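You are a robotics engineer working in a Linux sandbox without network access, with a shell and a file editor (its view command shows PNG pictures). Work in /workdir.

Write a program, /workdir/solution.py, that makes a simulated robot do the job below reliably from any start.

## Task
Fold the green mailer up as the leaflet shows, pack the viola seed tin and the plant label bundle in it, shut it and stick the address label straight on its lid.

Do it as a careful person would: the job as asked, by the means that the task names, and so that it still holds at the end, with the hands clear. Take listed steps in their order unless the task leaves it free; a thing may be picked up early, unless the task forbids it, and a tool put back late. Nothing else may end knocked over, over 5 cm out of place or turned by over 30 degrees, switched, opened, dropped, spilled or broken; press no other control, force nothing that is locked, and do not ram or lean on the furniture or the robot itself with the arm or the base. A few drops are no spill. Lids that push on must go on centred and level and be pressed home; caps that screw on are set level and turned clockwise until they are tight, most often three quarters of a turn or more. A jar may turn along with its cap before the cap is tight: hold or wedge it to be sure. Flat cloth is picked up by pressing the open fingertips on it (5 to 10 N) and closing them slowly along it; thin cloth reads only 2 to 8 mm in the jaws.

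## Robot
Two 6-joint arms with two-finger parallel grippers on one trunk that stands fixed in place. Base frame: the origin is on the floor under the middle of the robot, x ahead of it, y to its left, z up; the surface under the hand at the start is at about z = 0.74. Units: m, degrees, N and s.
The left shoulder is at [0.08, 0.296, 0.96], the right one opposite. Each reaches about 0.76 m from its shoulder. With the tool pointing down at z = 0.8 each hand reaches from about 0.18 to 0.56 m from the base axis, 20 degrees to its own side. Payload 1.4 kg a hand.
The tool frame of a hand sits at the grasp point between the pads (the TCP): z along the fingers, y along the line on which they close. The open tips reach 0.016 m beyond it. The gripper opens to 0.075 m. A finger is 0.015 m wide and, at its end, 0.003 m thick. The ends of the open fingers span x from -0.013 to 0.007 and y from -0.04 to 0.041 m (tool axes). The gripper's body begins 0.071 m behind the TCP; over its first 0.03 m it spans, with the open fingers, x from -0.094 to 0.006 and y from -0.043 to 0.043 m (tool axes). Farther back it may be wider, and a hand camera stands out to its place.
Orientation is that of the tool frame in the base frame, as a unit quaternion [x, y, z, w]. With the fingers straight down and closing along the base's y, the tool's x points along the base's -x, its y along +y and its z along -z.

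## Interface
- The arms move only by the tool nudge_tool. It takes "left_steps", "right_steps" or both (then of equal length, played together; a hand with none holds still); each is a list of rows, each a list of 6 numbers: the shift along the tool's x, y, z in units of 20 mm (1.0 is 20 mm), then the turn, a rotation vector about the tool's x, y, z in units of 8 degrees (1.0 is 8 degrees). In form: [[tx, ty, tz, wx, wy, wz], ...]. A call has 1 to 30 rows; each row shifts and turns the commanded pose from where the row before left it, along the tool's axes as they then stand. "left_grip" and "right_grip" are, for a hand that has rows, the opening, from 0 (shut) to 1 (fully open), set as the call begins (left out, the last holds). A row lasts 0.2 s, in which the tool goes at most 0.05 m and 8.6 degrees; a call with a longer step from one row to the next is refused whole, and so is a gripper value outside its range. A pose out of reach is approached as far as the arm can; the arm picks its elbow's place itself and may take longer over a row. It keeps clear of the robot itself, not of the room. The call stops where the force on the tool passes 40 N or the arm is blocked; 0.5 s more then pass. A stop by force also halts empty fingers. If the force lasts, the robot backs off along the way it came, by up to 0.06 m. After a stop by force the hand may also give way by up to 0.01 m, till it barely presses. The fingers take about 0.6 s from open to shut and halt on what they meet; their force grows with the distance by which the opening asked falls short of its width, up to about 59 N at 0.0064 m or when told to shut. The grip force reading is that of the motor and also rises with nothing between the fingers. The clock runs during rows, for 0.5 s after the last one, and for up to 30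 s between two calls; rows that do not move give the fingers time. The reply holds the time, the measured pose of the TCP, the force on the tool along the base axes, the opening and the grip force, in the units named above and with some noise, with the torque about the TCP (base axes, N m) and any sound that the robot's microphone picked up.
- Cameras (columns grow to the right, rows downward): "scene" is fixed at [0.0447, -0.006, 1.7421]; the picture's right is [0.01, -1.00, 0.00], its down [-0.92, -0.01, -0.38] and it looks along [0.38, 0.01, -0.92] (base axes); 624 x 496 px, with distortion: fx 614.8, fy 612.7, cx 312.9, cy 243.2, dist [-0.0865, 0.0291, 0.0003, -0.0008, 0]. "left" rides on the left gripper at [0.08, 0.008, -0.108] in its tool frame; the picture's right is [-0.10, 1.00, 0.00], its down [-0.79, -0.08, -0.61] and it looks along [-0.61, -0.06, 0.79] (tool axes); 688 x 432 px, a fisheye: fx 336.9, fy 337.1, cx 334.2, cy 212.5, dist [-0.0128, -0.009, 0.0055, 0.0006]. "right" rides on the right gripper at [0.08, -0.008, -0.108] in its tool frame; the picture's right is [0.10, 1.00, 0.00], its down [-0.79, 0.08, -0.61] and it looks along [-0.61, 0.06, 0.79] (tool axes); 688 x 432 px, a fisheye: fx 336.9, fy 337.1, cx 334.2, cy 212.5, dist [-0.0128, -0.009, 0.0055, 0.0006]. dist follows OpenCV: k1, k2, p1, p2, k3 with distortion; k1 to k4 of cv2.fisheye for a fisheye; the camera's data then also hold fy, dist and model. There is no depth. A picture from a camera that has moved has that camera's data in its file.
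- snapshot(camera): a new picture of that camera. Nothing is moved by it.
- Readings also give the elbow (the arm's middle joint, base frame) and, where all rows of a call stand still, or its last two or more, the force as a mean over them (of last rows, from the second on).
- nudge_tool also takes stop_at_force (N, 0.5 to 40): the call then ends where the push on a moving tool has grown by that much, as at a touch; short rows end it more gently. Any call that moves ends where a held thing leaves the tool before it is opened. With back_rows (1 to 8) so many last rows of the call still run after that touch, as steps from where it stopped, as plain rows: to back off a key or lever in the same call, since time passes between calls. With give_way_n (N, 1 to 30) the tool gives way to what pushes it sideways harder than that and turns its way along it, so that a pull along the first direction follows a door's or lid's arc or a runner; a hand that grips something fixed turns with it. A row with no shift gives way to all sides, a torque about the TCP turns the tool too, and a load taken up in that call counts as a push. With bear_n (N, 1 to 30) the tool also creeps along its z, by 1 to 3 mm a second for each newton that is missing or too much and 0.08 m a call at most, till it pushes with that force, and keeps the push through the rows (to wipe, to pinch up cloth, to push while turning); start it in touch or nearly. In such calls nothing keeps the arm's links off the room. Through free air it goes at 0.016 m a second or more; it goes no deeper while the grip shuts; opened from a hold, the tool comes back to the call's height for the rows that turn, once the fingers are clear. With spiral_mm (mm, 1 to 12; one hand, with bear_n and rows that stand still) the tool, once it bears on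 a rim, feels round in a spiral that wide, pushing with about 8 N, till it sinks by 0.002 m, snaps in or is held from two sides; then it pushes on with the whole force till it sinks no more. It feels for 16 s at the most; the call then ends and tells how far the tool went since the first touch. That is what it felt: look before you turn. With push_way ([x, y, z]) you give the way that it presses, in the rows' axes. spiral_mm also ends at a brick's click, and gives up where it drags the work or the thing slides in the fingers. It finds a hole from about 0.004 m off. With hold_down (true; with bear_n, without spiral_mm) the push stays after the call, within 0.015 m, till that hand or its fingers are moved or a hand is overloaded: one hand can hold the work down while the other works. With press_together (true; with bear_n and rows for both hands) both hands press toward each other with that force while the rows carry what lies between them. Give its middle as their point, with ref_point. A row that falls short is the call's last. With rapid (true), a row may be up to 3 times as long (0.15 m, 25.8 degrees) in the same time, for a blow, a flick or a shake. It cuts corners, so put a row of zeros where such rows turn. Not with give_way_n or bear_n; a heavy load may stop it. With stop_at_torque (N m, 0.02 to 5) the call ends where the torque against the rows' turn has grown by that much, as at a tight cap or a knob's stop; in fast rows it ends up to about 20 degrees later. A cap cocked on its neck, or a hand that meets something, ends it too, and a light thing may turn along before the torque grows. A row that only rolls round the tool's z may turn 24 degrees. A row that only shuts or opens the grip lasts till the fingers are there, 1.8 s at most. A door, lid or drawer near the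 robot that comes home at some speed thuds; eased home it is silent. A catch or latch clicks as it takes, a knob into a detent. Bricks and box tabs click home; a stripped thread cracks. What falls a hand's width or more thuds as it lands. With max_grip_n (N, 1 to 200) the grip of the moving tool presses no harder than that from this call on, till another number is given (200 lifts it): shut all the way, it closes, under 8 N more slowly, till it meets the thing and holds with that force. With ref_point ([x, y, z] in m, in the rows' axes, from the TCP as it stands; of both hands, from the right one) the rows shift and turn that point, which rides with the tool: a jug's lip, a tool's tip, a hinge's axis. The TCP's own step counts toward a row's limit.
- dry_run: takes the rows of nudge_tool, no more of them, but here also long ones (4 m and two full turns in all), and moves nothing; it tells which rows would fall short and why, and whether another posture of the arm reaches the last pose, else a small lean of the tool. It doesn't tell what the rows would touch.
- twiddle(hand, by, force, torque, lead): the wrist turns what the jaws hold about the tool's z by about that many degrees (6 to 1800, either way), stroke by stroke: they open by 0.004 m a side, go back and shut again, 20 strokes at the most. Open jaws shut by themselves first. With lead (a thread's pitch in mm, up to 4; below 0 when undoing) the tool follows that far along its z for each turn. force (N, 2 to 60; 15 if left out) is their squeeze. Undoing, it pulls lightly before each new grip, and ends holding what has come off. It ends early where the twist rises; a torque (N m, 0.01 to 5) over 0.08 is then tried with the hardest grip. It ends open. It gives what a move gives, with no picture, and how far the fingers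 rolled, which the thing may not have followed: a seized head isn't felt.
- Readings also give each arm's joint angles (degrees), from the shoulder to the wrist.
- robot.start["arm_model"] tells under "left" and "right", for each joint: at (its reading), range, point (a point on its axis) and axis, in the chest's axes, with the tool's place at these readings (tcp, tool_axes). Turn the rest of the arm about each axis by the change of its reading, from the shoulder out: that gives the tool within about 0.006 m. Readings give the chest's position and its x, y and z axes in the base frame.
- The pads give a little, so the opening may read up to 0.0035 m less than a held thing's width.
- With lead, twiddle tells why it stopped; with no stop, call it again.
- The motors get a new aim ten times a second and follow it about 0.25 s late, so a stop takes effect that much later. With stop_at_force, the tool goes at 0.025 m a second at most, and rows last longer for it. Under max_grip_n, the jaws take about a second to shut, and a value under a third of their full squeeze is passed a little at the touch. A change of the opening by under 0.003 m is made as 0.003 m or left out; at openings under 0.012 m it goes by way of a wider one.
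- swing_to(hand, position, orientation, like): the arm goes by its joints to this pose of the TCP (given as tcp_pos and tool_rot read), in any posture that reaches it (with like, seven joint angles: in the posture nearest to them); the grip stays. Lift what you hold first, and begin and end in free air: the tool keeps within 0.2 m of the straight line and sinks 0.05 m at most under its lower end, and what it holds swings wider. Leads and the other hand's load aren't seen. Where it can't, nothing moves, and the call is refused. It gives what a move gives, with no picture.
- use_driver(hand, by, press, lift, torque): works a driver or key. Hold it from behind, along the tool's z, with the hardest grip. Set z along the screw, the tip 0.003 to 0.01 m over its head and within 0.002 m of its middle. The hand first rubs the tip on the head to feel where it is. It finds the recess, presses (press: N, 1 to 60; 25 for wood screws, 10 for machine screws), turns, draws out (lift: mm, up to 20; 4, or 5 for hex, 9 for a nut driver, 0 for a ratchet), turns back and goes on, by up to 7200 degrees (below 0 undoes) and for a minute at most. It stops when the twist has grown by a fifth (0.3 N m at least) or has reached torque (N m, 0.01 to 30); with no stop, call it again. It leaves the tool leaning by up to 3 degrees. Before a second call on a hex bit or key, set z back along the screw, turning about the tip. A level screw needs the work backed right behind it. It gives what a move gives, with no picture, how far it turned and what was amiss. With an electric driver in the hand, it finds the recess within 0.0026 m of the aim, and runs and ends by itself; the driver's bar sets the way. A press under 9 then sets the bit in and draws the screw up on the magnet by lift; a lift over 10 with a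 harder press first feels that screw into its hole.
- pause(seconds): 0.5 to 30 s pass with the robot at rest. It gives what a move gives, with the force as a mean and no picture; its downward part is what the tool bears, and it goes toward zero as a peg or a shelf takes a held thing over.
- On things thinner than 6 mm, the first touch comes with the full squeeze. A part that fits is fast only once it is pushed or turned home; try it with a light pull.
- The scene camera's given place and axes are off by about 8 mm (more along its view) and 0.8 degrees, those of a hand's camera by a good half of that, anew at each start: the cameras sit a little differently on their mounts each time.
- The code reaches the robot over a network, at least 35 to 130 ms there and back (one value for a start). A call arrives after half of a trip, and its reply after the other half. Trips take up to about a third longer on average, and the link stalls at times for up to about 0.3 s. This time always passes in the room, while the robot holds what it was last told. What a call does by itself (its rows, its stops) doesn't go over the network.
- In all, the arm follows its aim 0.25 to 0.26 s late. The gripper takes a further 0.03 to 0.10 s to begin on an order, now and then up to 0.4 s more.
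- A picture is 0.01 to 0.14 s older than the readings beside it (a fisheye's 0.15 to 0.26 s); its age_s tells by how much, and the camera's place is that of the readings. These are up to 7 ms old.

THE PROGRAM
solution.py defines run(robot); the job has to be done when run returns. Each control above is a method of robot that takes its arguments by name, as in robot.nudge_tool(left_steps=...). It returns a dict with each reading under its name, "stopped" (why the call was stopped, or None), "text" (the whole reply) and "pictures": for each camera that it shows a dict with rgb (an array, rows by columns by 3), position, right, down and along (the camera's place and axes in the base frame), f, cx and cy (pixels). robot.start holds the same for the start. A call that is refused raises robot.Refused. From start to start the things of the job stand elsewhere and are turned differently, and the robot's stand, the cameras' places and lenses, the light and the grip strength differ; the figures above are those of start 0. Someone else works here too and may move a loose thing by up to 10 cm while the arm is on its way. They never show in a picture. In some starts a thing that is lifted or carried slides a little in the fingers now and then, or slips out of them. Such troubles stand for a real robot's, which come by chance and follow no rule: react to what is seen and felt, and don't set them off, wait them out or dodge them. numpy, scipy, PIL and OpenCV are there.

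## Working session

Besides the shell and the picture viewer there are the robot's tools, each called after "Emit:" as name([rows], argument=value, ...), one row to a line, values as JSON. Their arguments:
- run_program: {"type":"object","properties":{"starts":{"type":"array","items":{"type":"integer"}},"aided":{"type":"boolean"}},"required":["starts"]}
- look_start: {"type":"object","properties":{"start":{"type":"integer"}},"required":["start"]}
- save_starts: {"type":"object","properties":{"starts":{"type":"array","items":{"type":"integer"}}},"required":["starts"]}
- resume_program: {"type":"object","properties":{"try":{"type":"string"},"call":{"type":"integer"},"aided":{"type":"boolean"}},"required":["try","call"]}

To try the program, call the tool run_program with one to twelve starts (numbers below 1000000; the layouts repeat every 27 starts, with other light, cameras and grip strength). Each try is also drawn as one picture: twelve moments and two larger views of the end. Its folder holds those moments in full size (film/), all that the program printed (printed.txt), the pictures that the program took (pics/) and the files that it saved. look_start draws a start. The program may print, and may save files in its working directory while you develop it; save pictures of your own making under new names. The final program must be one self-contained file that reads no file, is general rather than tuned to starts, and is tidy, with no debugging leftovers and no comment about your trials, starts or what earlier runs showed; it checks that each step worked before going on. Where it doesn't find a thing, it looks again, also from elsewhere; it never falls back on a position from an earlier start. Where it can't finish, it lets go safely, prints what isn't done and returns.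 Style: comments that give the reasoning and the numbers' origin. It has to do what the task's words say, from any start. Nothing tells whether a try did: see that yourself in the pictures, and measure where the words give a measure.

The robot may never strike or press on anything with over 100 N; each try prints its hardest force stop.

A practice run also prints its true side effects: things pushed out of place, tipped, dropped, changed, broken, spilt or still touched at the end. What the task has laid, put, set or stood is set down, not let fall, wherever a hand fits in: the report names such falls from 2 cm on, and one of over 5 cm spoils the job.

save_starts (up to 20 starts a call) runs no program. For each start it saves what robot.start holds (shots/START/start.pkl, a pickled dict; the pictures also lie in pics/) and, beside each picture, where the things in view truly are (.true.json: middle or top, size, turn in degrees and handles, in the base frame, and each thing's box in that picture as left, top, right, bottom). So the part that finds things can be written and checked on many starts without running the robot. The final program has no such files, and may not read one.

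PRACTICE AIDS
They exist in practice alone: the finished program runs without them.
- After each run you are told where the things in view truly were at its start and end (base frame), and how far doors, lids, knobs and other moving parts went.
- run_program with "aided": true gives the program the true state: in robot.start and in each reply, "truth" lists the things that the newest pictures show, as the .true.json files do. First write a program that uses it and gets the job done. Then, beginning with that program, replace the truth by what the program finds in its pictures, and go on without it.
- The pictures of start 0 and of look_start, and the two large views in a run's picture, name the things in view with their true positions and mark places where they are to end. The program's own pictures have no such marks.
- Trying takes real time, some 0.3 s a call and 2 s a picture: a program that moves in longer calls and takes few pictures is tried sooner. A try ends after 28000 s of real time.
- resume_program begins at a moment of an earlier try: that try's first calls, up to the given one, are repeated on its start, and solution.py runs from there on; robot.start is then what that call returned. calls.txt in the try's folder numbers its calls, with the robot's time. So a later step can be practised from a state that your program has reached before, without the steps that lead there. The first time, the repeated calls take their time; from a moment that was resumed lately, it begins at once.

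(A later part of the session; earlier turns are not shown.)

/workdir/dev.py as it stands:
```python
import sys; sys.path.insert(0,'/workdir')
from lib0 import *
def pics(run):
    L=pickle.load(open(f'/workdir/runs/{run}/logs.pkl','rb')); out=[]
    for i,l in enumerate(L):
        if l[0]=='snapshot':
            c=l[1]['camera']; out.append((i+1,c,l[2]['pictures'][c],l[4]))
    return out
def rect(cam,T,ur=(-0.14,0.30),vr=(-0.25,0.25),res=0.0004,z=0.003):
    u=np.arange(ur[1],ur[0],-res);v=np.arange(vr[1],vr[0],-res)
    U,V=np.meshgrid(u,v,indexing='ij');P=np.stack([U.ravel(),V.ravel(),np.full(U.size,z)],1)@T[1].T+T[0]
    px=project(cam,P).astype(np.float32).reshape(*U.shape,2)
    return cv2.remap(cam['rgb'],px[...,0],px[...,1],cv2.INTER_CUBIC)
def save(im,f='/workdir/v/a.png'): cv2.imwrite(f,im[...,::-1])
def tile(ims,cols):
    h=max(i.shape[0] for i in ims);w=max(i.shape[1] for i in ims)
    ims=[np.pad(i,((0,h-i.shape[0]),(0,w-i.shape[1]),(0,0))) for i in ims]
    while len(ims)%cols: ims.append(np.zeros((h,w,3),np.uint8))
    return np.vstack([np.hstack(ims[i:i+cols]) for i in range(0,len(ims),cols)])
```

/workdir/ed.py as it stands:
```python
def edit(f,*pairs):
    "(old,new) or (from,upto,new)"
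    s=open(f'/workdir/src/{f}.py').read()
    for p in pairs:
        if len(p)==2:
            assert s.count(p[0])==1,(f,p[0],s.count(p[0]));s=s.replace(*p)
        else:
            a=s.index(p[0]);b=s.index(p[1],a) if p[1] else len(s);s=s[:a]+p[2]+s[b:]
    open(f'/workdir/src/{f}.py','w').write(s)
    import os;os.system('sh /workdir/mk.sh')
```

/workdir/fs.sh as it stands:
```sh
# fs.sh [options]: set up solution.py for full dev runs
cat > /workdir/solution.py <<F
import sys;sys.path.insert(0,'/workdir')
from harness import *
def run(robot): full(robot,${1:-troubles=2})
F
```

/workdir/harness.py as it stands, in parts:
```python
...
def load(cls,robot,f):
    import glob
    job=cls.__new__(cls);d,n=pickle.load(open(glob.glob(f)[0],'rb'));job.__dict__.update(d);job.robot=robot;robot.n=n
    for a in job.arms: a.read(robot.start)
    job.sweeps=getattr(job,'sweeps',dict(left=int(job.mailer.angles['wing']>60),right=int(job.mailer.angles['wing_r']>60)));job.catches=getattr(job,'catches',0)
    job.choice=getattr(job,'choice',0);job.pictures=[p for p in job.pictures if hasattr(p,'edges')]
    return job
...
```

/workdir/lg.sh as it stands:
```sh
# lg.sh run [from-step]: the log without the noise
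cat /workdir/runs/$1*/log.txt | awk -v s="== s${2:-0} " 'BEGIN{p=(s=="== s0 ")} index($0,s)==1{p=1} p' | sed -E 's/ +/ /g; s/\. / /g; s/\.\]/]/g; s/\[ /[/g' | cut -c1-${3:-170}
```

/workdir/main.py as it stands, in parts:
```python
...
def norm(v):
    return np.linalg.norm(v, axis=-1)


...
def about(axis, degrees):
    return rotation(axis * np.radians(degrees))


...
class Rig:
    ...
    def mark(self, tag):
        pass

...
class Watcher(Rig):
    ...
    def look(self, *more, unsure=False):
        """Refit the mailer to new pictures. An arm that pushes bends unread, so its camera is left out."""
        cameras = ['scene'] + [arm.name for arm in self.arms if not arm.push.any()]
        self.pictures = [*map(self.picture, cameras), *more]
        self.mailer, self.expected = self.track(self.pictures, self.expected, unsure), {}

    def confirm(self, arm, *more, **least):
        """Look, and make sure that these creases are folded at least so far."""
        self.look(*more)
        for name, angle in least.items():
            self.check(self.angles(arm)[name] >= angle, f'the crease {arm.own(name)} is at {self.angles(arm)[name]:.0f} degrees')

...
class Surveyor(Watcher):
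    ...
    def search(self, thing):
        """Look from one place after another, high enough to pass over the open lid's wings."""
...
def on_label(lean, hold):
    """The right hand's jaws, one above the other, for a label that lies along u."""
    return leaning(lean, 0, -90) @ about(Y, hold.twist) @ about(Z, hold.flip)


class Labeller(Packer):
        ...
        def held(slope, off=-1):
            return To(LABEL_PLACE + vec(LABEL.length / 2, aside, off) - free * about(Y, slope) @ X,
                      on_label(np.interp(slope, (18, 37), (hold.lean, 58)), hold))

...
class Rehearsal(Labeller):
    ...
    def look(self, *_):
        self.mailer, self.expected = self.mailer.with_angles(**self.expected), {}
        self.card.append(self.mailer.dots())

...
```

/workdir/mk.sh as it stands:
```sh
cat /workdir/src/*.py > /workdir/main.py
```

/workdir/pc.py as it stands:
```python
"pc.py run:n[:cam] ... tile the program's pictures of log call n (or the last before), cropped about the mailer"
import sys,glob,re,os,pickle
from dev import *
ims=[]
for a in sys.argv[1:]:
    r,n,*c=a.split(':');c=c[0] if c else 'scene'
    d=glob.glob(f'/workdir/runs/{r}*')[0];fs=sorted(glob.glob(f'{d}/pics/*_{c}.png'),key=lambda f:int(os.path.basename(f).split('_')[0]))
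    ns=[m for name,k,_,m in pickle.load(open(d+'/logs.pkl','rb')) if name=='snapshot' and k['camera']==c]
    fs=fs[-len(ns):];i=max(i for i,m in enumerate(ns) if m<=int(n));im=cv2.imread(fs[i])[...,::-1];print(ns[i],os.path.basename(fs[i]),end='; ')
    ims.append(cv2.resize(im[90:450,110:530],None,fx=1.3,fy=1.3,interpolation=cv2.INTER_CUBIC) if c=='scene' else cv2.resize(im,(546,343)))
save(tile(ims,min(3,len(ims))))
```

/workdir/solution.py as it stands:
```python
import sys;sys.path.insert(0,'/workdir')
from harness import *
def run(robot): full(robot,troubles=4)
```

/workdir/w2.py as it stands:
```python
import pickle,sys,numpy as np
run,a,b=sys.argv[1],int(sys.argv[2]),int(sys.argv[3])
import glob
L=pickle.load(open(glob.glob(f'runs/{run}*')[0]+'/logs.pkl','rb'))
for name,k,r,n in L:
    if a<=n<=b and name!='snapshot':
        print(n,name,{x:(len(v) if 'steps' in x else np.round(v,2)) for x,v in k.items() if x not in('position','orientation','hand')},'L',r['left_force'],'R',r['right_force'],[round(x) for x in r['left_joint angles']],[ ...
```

View /workdir/v/a.png

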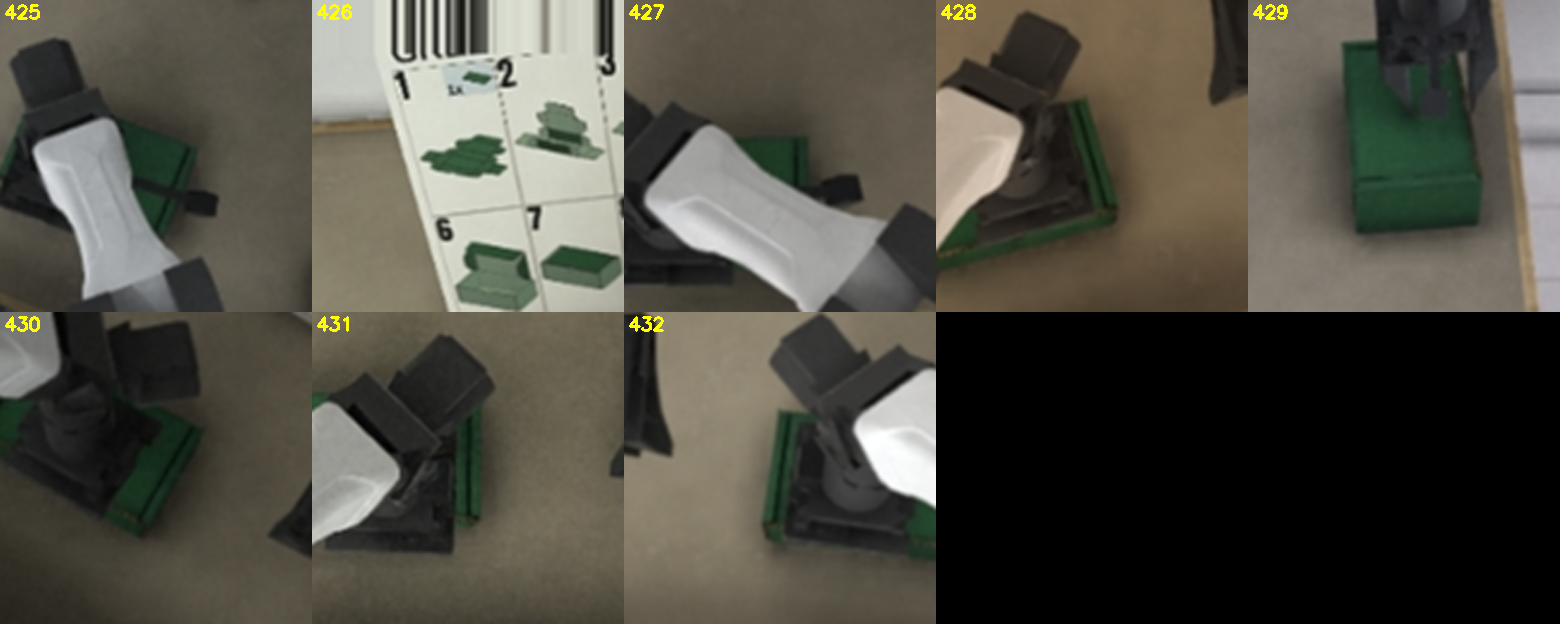

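```bash
cd /workdir && python w2.py 145_start427 376 384; python w2.py 145_start432 288 292; sh lg.sh 145_start427 7 | tail -n +1 | grep -n "LOOK\|plan\|==" | sed -n 1,12p; python pc.py 145_start427:376 145_start427:381 145_start427:380:left 145_start432:288 145_start432:288:right 145_start432:311
```

```text
377 nudge_tool {'left_steps': 12} L [-2.6, 1.1, 0.3] R [-1.2, -0.9, 0.8] [26, 24, 0, 120, 19, 88, -55] [-1, 30, 0, 93, 49, 63, -3] 
378 nudge_tool {'left_steps': 3} L [0.4, -0.5, -1.2] R [-0.8, 0.5, -0.9] [26, 18, 0, 117, 28, 88, -55] [-1, 30, 0, 93, 49, 63, -3] 
379 nudge_tool {'left_steps': 12} L [-2.3, 2.3, -0.7] R [-1.5, 0.5, -0.9] [46, 49, 0, 67, 48, 93, -36] [-1, 30, 0, 93, 49, 63, -3] 
382 nudge_tool {'left_steps': 12} L [-2.7, 2.4, 3.6] R [-1.0, 0.1, 0.2] [45, 56, 0, 69, 37, 93, -37] [-1, 30, 0, 93, 49, 63, -3] 
384 nudge_tool {'left_grip': np.float64(0.81), 'left_steps': 4} L [-0.5, 0.6, 1.5] R [-1.0, 0.6, 0.4] [44, 56, 0, 69, 37, 93, -38] [-1, 30, 0, 93, 49, 63, -3] 
289 nudge_tool {'right_grip': np.float64(1.0), 'right_steps': 5} L [-4.5, 0.2, 21.7] R [-1.2, -0.7, 0.3] [21, 36, 0, 118, -7, 88, 6] [28, 22, 0, 126, 4, 94, 58] 
290 nudge_tool {'right_steps': 6} L [-4.4, -0.2, 20.8] R [-1.4, -2.3, 7.6] [21, 36, 0, 118, -7, 88, 6] [29, 27, 0, 127, -1, 95, 59] 
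291 nudge_tool {'right_steps': 4, 'left_steps': 4} L [0.3, 0.1, 0.4] R [-0.1, 1.2, 1.2] [21, 36, 0, 118, -9, 88, 6] [30, 28, 0, 125, 0, 95, 60] stopped in row 4 (right hand):
292 nudge_tool {'left_steps': 4, 'right_steps': 4} L [0.0, -0.1, -0.6] R [-0.8, -0.6, -0.8] [21, 36, 0, 118, -8, 88, 6] [30, 28, 0, 125, 1, 95, 60] 
1:== s7 fold the other side wall call 310 clock 680.3 MB 455
2: plan [433 -26 6] Rroom=3
4:317 LOOK [432 -31 6] fw=91 rbe=98
6:324 LOOK [434 -30 6] fw=91 bw=88 l=-2 rbe=98 rlw=-0
9:337 LOOK [435 -30 7] fw=92 rbe=99 row=8 rwt=9 riw=4
12:348 LOOK [437 -28 7] fw=92 row=42 riw=9
18:368 LOOK [438 -30 7] fw=92
19:== s8 pack the seed tin call 368 clock 771.0 MB 455
26:395 LOOK [525 -173 42] fw=92 l=8 llw=8 lwt=82 POSE [6.5 11 11.4] ERR l=8(-1) llw=8(-5) ex 0.54
29:415 LOOK [521 -186 32] tf=3 llw=-5 rlw=7 lwt=82 POSE [3.1 -1.8 1.4] ERR rlw=7(-0)
31: plan [521 -186 32] Lj2=130 Rj2=93 Rj3=9
32: plan -> [400 -30 0]
376 402_scene.png; 381 407_scene.png; 380 406_left.png; 287 310_scene.png; 288 311_right.png; 309 332_scene.png; 
```

View /workdir/v/a.png

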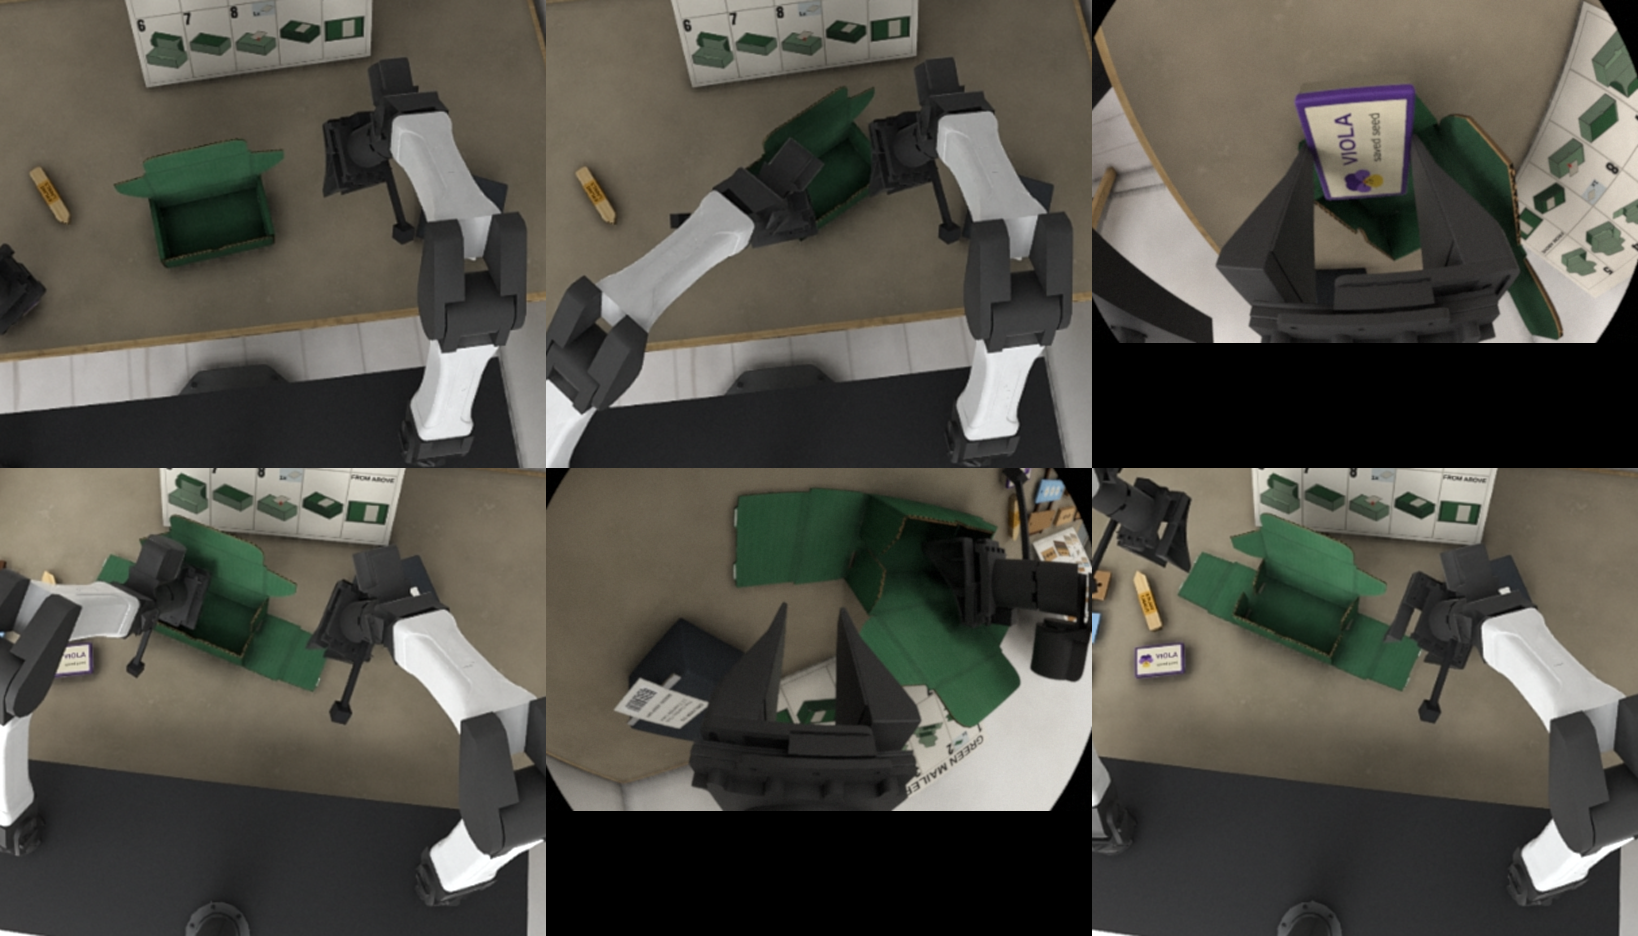

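```bash
cd /workdir && python - <<'E'
import pickle,glob,numpy as np
for d in sorted(glob.glob('runs/145_*')+glob.glob('runs/141_*')):
    L=pickle.load(open(d+'/logs.pkl','rb'));o=[]
    for key in('tin','bundle'):
        zs=[(round(t['centre'][2]*1000-740),t['tilt']) for name,k,r,n in L if name=='nudge_tool' for t in r.get('truth',[]) if key in t['name'] and t['centre'][2]>0.8]
        o.append(zs[:2])
    print(d[5:],*o)
E
```

```text
141_start417 [(86, 13), (86, 14)] [(92, 3), (88, 3)]
141_start418 [(84, 13), (82, 13)] [(93, 2), (85, 3)]
141_start419 [(89, 14), (89, 14)] [(91, 3), (84, 3)]
141_start420 [(88, 14), (86, 13)] [(93, 4), (87, 4)]
141_start421 [(85, 14), (86, 14)] [(91, 3), (84, 3)]
141_start422 [(87, 13), (87, 13)] [(90, 4), (86, 3)]
141_start423 [(89, 14), (89, 14)] [(89, 8), (83, 8)]
141_start424 [(84, 12), (77, 11)] [(92, 4), (83, 4)]
145_start425 [(88, 14), (86, 14)] [(89, 3), (82, 3)]
145_start426 [(87, 25), (86, 25)] [(90, 3), (86, 3)]
145_start427 [(82, 14), (80, 14)] [(91, 4), (86, 3)]
145_start428 [(88, 13), (89, 13)] [(89, 3), (84, 3)]
145_start429 [(87, 14), (86, 13)] [(91, 3), (84, 3)]
145_start430 [(90, 14), (90, 14)] [(87, 2), (83, 2)]
145_start431 [(90, 14), (91, 14)] [(91, 2), (87, 3)]
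145_start432 [(85, 14), (85, 13)] [(90, 3), (90, 3)]
```

```bash
cd /workdir && python - <<'E'
from ed import edit
edit('8_pack',
("""        above, beside = seat + 72 * about(Y, -lean) @ Z, vec(-10, 195, 44)
""","""        # From above, that edge clears the 64 mm walls by 20 mm, of which the arm's sag may take 10.
        above, beside = seat + 86 * about(Y, -lean) @ Z, vec(-10, 195, 44)
"""),
("self.go(arm, To(beside + 41 * Z))","self.go(arm, To(vec(*beside[:2], above[2])))"),
("To(0.2 * above + 0.8 * seat - slid)","To(0.17 * above + 0.83 * seat - slid)"),
("self.at(arm)[2] < seat[2] + 12,","self.at(arm)[2] < seat[2] + 19,"),
("To(vec(-4, berth[1], 13), rows=4)","To(vec(0, berth[1], 13), rows=4)"),
("To(vec(-10, berth[1], 16), rows=3)","To(vec(-7, berth[1], 16), rows=3)"),
("self.go(arm, To(above + 15 * Z), stride=12, still=1)","self.go(arm, To(above), stride=12, still=1)"),
("short of 16 it lies","short of 18 it lies"),("score < 0.6 or u > 16","score < 0.6 or u > 18"),
("for _ in range(3):\n            score","for _ in range(2):\n            score"),
("end = vec(-8, *start[1:])","end = vec(-4, *start[1:])"),
("self.confirm(arm, wing=18)","self.confirm(arm, wing=10)"))
E
sed -n '/def stow/,/def in_tray/p' src/8_pack.py; cat src/9_label.py
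```

```text
    def stow(self, thing, pitch):
        """It is carried just high enough to pass over what lies about, and lifted beside the tray."""
        arm, (berth, lean) = self.left, BERTHS[thing]
        turn = about(Y, -lean) @ leaning(0, -pitch, -90)
        # The lower edge of the tilted thing meets the floor first.
        seat = berth + (THICKNESS + GRIP_HEIGHT + thing.width / 2 * abs(np.sin(np.radians(lean)))) * Z
        # From above, that edge clears the 64 mm walls by 20 mm, of which the arm's sag may take 10.
        above, beside = seat + 86 * about(Y, -lean) @ Z, vec(-10, 195, 44)
        start = self.at(arm)
        if start[1] > 110 or start[0] > 60:
            self.go(arm, To(vec(*start[:2], max(start[2], 44))), *self.by_the_lane(beside, turn, 44), To(beside, turn), stride=25)
            self.check(self.carrier(), f'the {thing.name} slipped from the jaws')
            self.go(arm, To(vec(*beside[:2], above[2])))
        self.go(arm, To(above, turn), stride=25, still=AT_REST // 2)
        seen = self.sight_at(thing, [self.picture(arm.name)], self.at(arm) - GRIP_HEIGHT * Z, 40, about(Y, -lean))
        self.mark(f'above score {seen.score:.2f} {seen.shift} {seen.yaw:.0f}')
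        slid = seen.shift[1] * Y * (seen.score > IN_THE_JAWS)
        self.go(arm, To(above - slid), To(0.17 * above + 0.83 * seat - slid), To(seat - slid - 1 * Z, rows=4), stride=10, still=1)
        self.mark('seated')
        self.check(self.carrier(), f'the {thing.name} slipped from the jaws')
        self.check(self.at(arm)[2] < seat[2] + 19, f'the {thing.name} did not go down into the tray')
        self.go(arm, gap=thing.width + 5.5, still=3)
        if thing is TIN:  # a little higher the rear finger is above it, and the front one can push it home
            self.go(arm, To(seat - slid + 6 * Z, rows=2), still=1)
            self.go(arm, To(vec(0, berth[1], 13), rows=4), tip=finger(-21), gap=42, still=1)
            self.mark('pushed')
            self.go(arm, To(vec(-7, berth[1], 16), rows=3), tip=finger(-21), gap=thing.width + 5.5 if self.carrier() else None)
        self.grip = None
        self.go(arm, To(above), stride=12, still=1)

    def in_tray(self, thing, pictures):
# ---------------------------------------------------------------------------- the label

LABEL_PLACE = vec(-1, 19, 61)  # on the shut lid as the leaflet shows it, in the right hand's mirrored frame
LOOSE_LABEL = LABEL._replace(height=0)  # off its feeder
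LABEL_END = vec(-LABEL.length / 2, 0, LABEL.height)  # the end that hangs over the feeder
# Ways to hold it: turned between the pads, and with the hand rolled over, which brings the wrist to
# its end over the lid and so costs more. lean is the hand's at the lid: turned by 30 degrees, it
# has to be steeper, or the fingers' thick side rests on the lid's edge.
Hold = namedtuple('Hold', 'twist flip lean cost')
HOLDS = (Hold(0, 0, 62, 0), Hold(15, 0, 62, 1.5), Hold(-15, 0, 62, 3), Hold(30, 0, 50, 4.5), Hold(-15, 180, 62, 8), Hold(0, 180, 62, 10))
# From that end: above it, before it, on it, and three points of the way up.
PEEL = [LABEL_END + vec(u, 0, z) for u, z in ((-20, 60), (-10, 4), (15, 2), (12, 15), (7, 40), (0, 90))]


def on_label(lean, hold):
    """The right hand's jaws, one above the other, for a label that lies along u."""
    return leaning(lean, 0, -90) @ about(Y, hold.twist) @ about(Z, hold.flip)


class Labeller(Packer):
    """The address label, from its feeder onto the lid."""

    def __init__(self, robot):
        super().__init__(robot)
        self.hold = HOLDS[0]

    def cost_of(self, hold):
        """What a hold lacks at the feeder, in degrees from the joints' ends and mm from the trunk.
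        A wall stands at the table's right end, so the arm had better not stick out far either."""
        arm = self.right
        postures = [arm.joints_at(To(point, on_label(42, hold)), self.room.places[LABEL]) for point in PEEL]
        room = min(arm.chest_room(chest_guards(*arm.told_pose(q))) for q in postures)
        out = max((radii - centres[:, 1]).max() for centres, radii in map(arm.balls, postures))
        return hold.cost + max(0, 10 - leeway(np.array(postures)).min()) + max(0, 10 - room) + max(0, out - 555) / 3

    def peel(self):
        """Pinch the end that hangs over the feeder and lift the label off from that end."""
        arm, turn, (above, before, on, *way_up) = self.right, on_label(42, self.hold), PEEL

        def approach(frame):
            self.check(self.cost_of(self.hold) < min(map(self.cost_of, HOLDS)) + 10, 'the feeder was moved')
            self.go(arm, To(above, turn), frame=frame, gap=34, stride=35, still=AT_REST)

        frame = self.hover(LABEL, approach)
        self.go(arm, To(before, turn), frame=frame, stride=10)
        # The feeder's edge is only 8 mm beyond the fingertips. Jaws that catch it try again less deep;
        # those that slide off it are stopped as if they had lost something, but do have the label.
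        for back in (0, 5, 9):
            self.go(arm, To(on - back * turn[:, 2]), frame=frame, gap=34, stride=10, still=2)
            with suppress(Trouble):
                self.pinch(arm, 20, between=(-1, 2))
            if arm.gap < 2:
                break
        self.check(arm.gap < 2, 'the jaws caught the feeder')
        self.grip = Grip(LABEL, frame, on, turn, 42)
        self.go(arm, *map(To, way_up), frame=frame, stride=10, still=1)

    def lay(self, hold):
        """The far end touches first; the rest is lowered about it, so that it cannot land askew."""
        arm, free, aside = self.right, LABEL.length / 2 - PEEL[2][0], 0  # free is the length beyond the fingertips

        def held(slope, off=-1):
            return To(LABEL_PLACE + vec(LABEL.length / 2, aside, off) - free * about(Y, slope) @ X,
                      on_label(np.interp(slope, (18, 37), (hold.lean, 58)), hold))

        self.go(arm, To(vec(0, 150, 175), on_label(50, hold)), held(37, 45), held(37, 12), stride=25, still=1)
        picture, middle = self.picture('scene'), MIRROR @ held(37, 12).point + (free - LABEL.length / 2) * about(Y, 37) @ X
        seen = self.sight_at(LOOSE_LABEL, [picture], middle, 25, about(Y, 37))
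        self.mark(f'score {seen.score:.2f} {seen.shift} {seen.yaw:.1f}')
        if seen.score < 0.7 and self.notice(LABEL, [picture], 130):
            self.grip = None
            raise Trouble('the label stayed on its feeder')
        if seen.score > 0.7 and abs(seen.yaw) < 25:  # it may have slid or swivelled between the pads
            hold = hold._replace(twist=hold.twist + seen.yaw)
            aside = seen.shift[1] - (free - LABEL.length / 2) * np.sin(np.radians(seen.yaw))
            free += 0.8 * seen.shift[0]
            self.go(arm, held(37, 12), still=1)
        self.go(arm, held(37), stride=4, still=1)
        self.mark('touch')
        self.go(arm, *map(held, (28, 18, 10, 4)), stride=4, still=1)
        self.mark('down')

    def let_go_of_label(self):
        """The glue holds on to the lower finger. So the left hand sticks the far end down, against
        swivelling, and then pins the middle."""
        far, middle = (MIRROR @ LABEL_PLACE + vec(u, 4, 0) for u in (31, 12))
        self.go(self.left, To(vec(20, 120, 160), leaning(-5, -30, -90)), To(far + 40 * Z), To(far + 8 * Z), gap=0)
        self.go(self.left, To(far, rows=3), To(push=-8 * Z, rows=3), To(rows=2), To(far + 14 * Z, push=0, rows=3),
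                To(middle + 14 * Z), To(middle, rows=4), To(push=-8 * Z, rows=3))
        self.mark('pinned')
        start = self.aimed_at(self.right) + 6 * leaning(self.hold.lean, 0, -90)[:, 1]
        self.go(self.right, To(start, rows=2), gap=12, still=2)
        self.grip, self.loose = None, []
        self.go(self.right, To(start - 35 * X), stride=4)
        self.mark('out')
        self.go(self.right, To(start + vec(-40, 20, 40)))
        self.unpin(self.left, READY)
        self.go(self.right, READY)

    def rub_label(self):
        arm = self.right
        for u, v in ((15, 18), (15, -18), (33, 0), (-10, 0), (-33, 0), (-33, -20), (-33, 20)):
            point = LABEL_PLACE + vec(u, v, 0)
            self.go(arm, To(point + 18 * Z, leaning(12, -10)), To(point, rows=4), To(push=-5 * Z, rows=2), To(rows=1),
                    To(point + 18 * Z, push=0, rows=2), gap=0)
        self.ready(arm)

    def stick(self):
        if LABEL in self.loose:
            self.lay(self.hold)
            self.let_go_of_label()
        self.rub_label()

    def inspect(self):
        """The label has to show on the lid, wholly within it and straight, and the lid has to be shut."""
        self.confirm(self.right, lid=SHUT)
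        seen = self.sight_at(LOOSE_LABEL, self.pictures, MIRROR @ LABEL_PLACE, 40)
        self.mark(f'score {seen.score:.2f} {seen.shift} {seen.yaw:.1f}')
        if seen.score < 0.6:
            self.loose.append(LABEL)
            raise Trouble('the label does not show on the lid')
        # The lid is 104 mm deep, which leaves the label 10 mm at either end.
        if abs(seen.yaw) > 5 or abs(seen.shift[0]) > 10:
            print(f'Not well done: the label is {abs(seen.yaw):.0f} degrees askew and {norm(seen.shift):.0f} mm off its place.')

    def label(self):
        if LABEL in self.loose and not self.carrier():
            self.notice(LABEL, self.pictures, 130)
            self.hold = min(HOLDS, key=self.cost_of)
            self.mark(f'hold {HOLDS.index(self.hold)}')
            self.place_for(Labeller.stick, {(): 0})
            self.peel()
        self.stick()
        self.inspect()
```

```bash
cd /workdir && python - <<'E'
from ed import edit
edit('8_pack',("self.go(arm, To(vec(*beside[:2], above[2])))\n","self.go(arm, To(vec(*beside[:2], above[2])), still=AT_REST // 2)\n            self.look()\n"))
edit('9_label',("        self.go(arm, To(vec(0, 150, 175), on_label(50, hold)), held(37, 45), held(37, 12), stride=25, still=1)\n",
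"        self.go(arm, To(vec(0, 150, 175), on_label(50, hold)), stride=25, still=AT_REST // 2)\n        self.look()\n        self.go(arm, held(37, 45), held(37, 12), stride=25, still=1)\n"),
("HOLDS = (Hold(0, 0, 62, 0), Hold(15, 0, 62, 1.5), Hold(-15, 0, 62, 3), Hold(30, 0, 50, 4.5), Hold(-15, 180, 62, 8), Hold(0, 180, 62, 10))",
"HOLDS = (Hold(0, 0, 62, 0), Hold(15, 0, 62, 1.5), Hold(-15, 0, 62, 3), Hold(30, 0, 50, 4.5),\n         Hold(-15, 180, 62, 8), Hold(0, 180, 62, 10))"))
edit('6_survey',("""                self.search(thing)
                continue
            self.mark(f'hover {(self.room.places[thing][0] - origin) @ axes} {self.room.places[thing][1][:, 0] @ axes[:, 1]:.2f}')
            if norm(""","""                self.search(thing)
            elif norm("""))
E
sh fs.sh troubles=4
```

```text
(no output)
```

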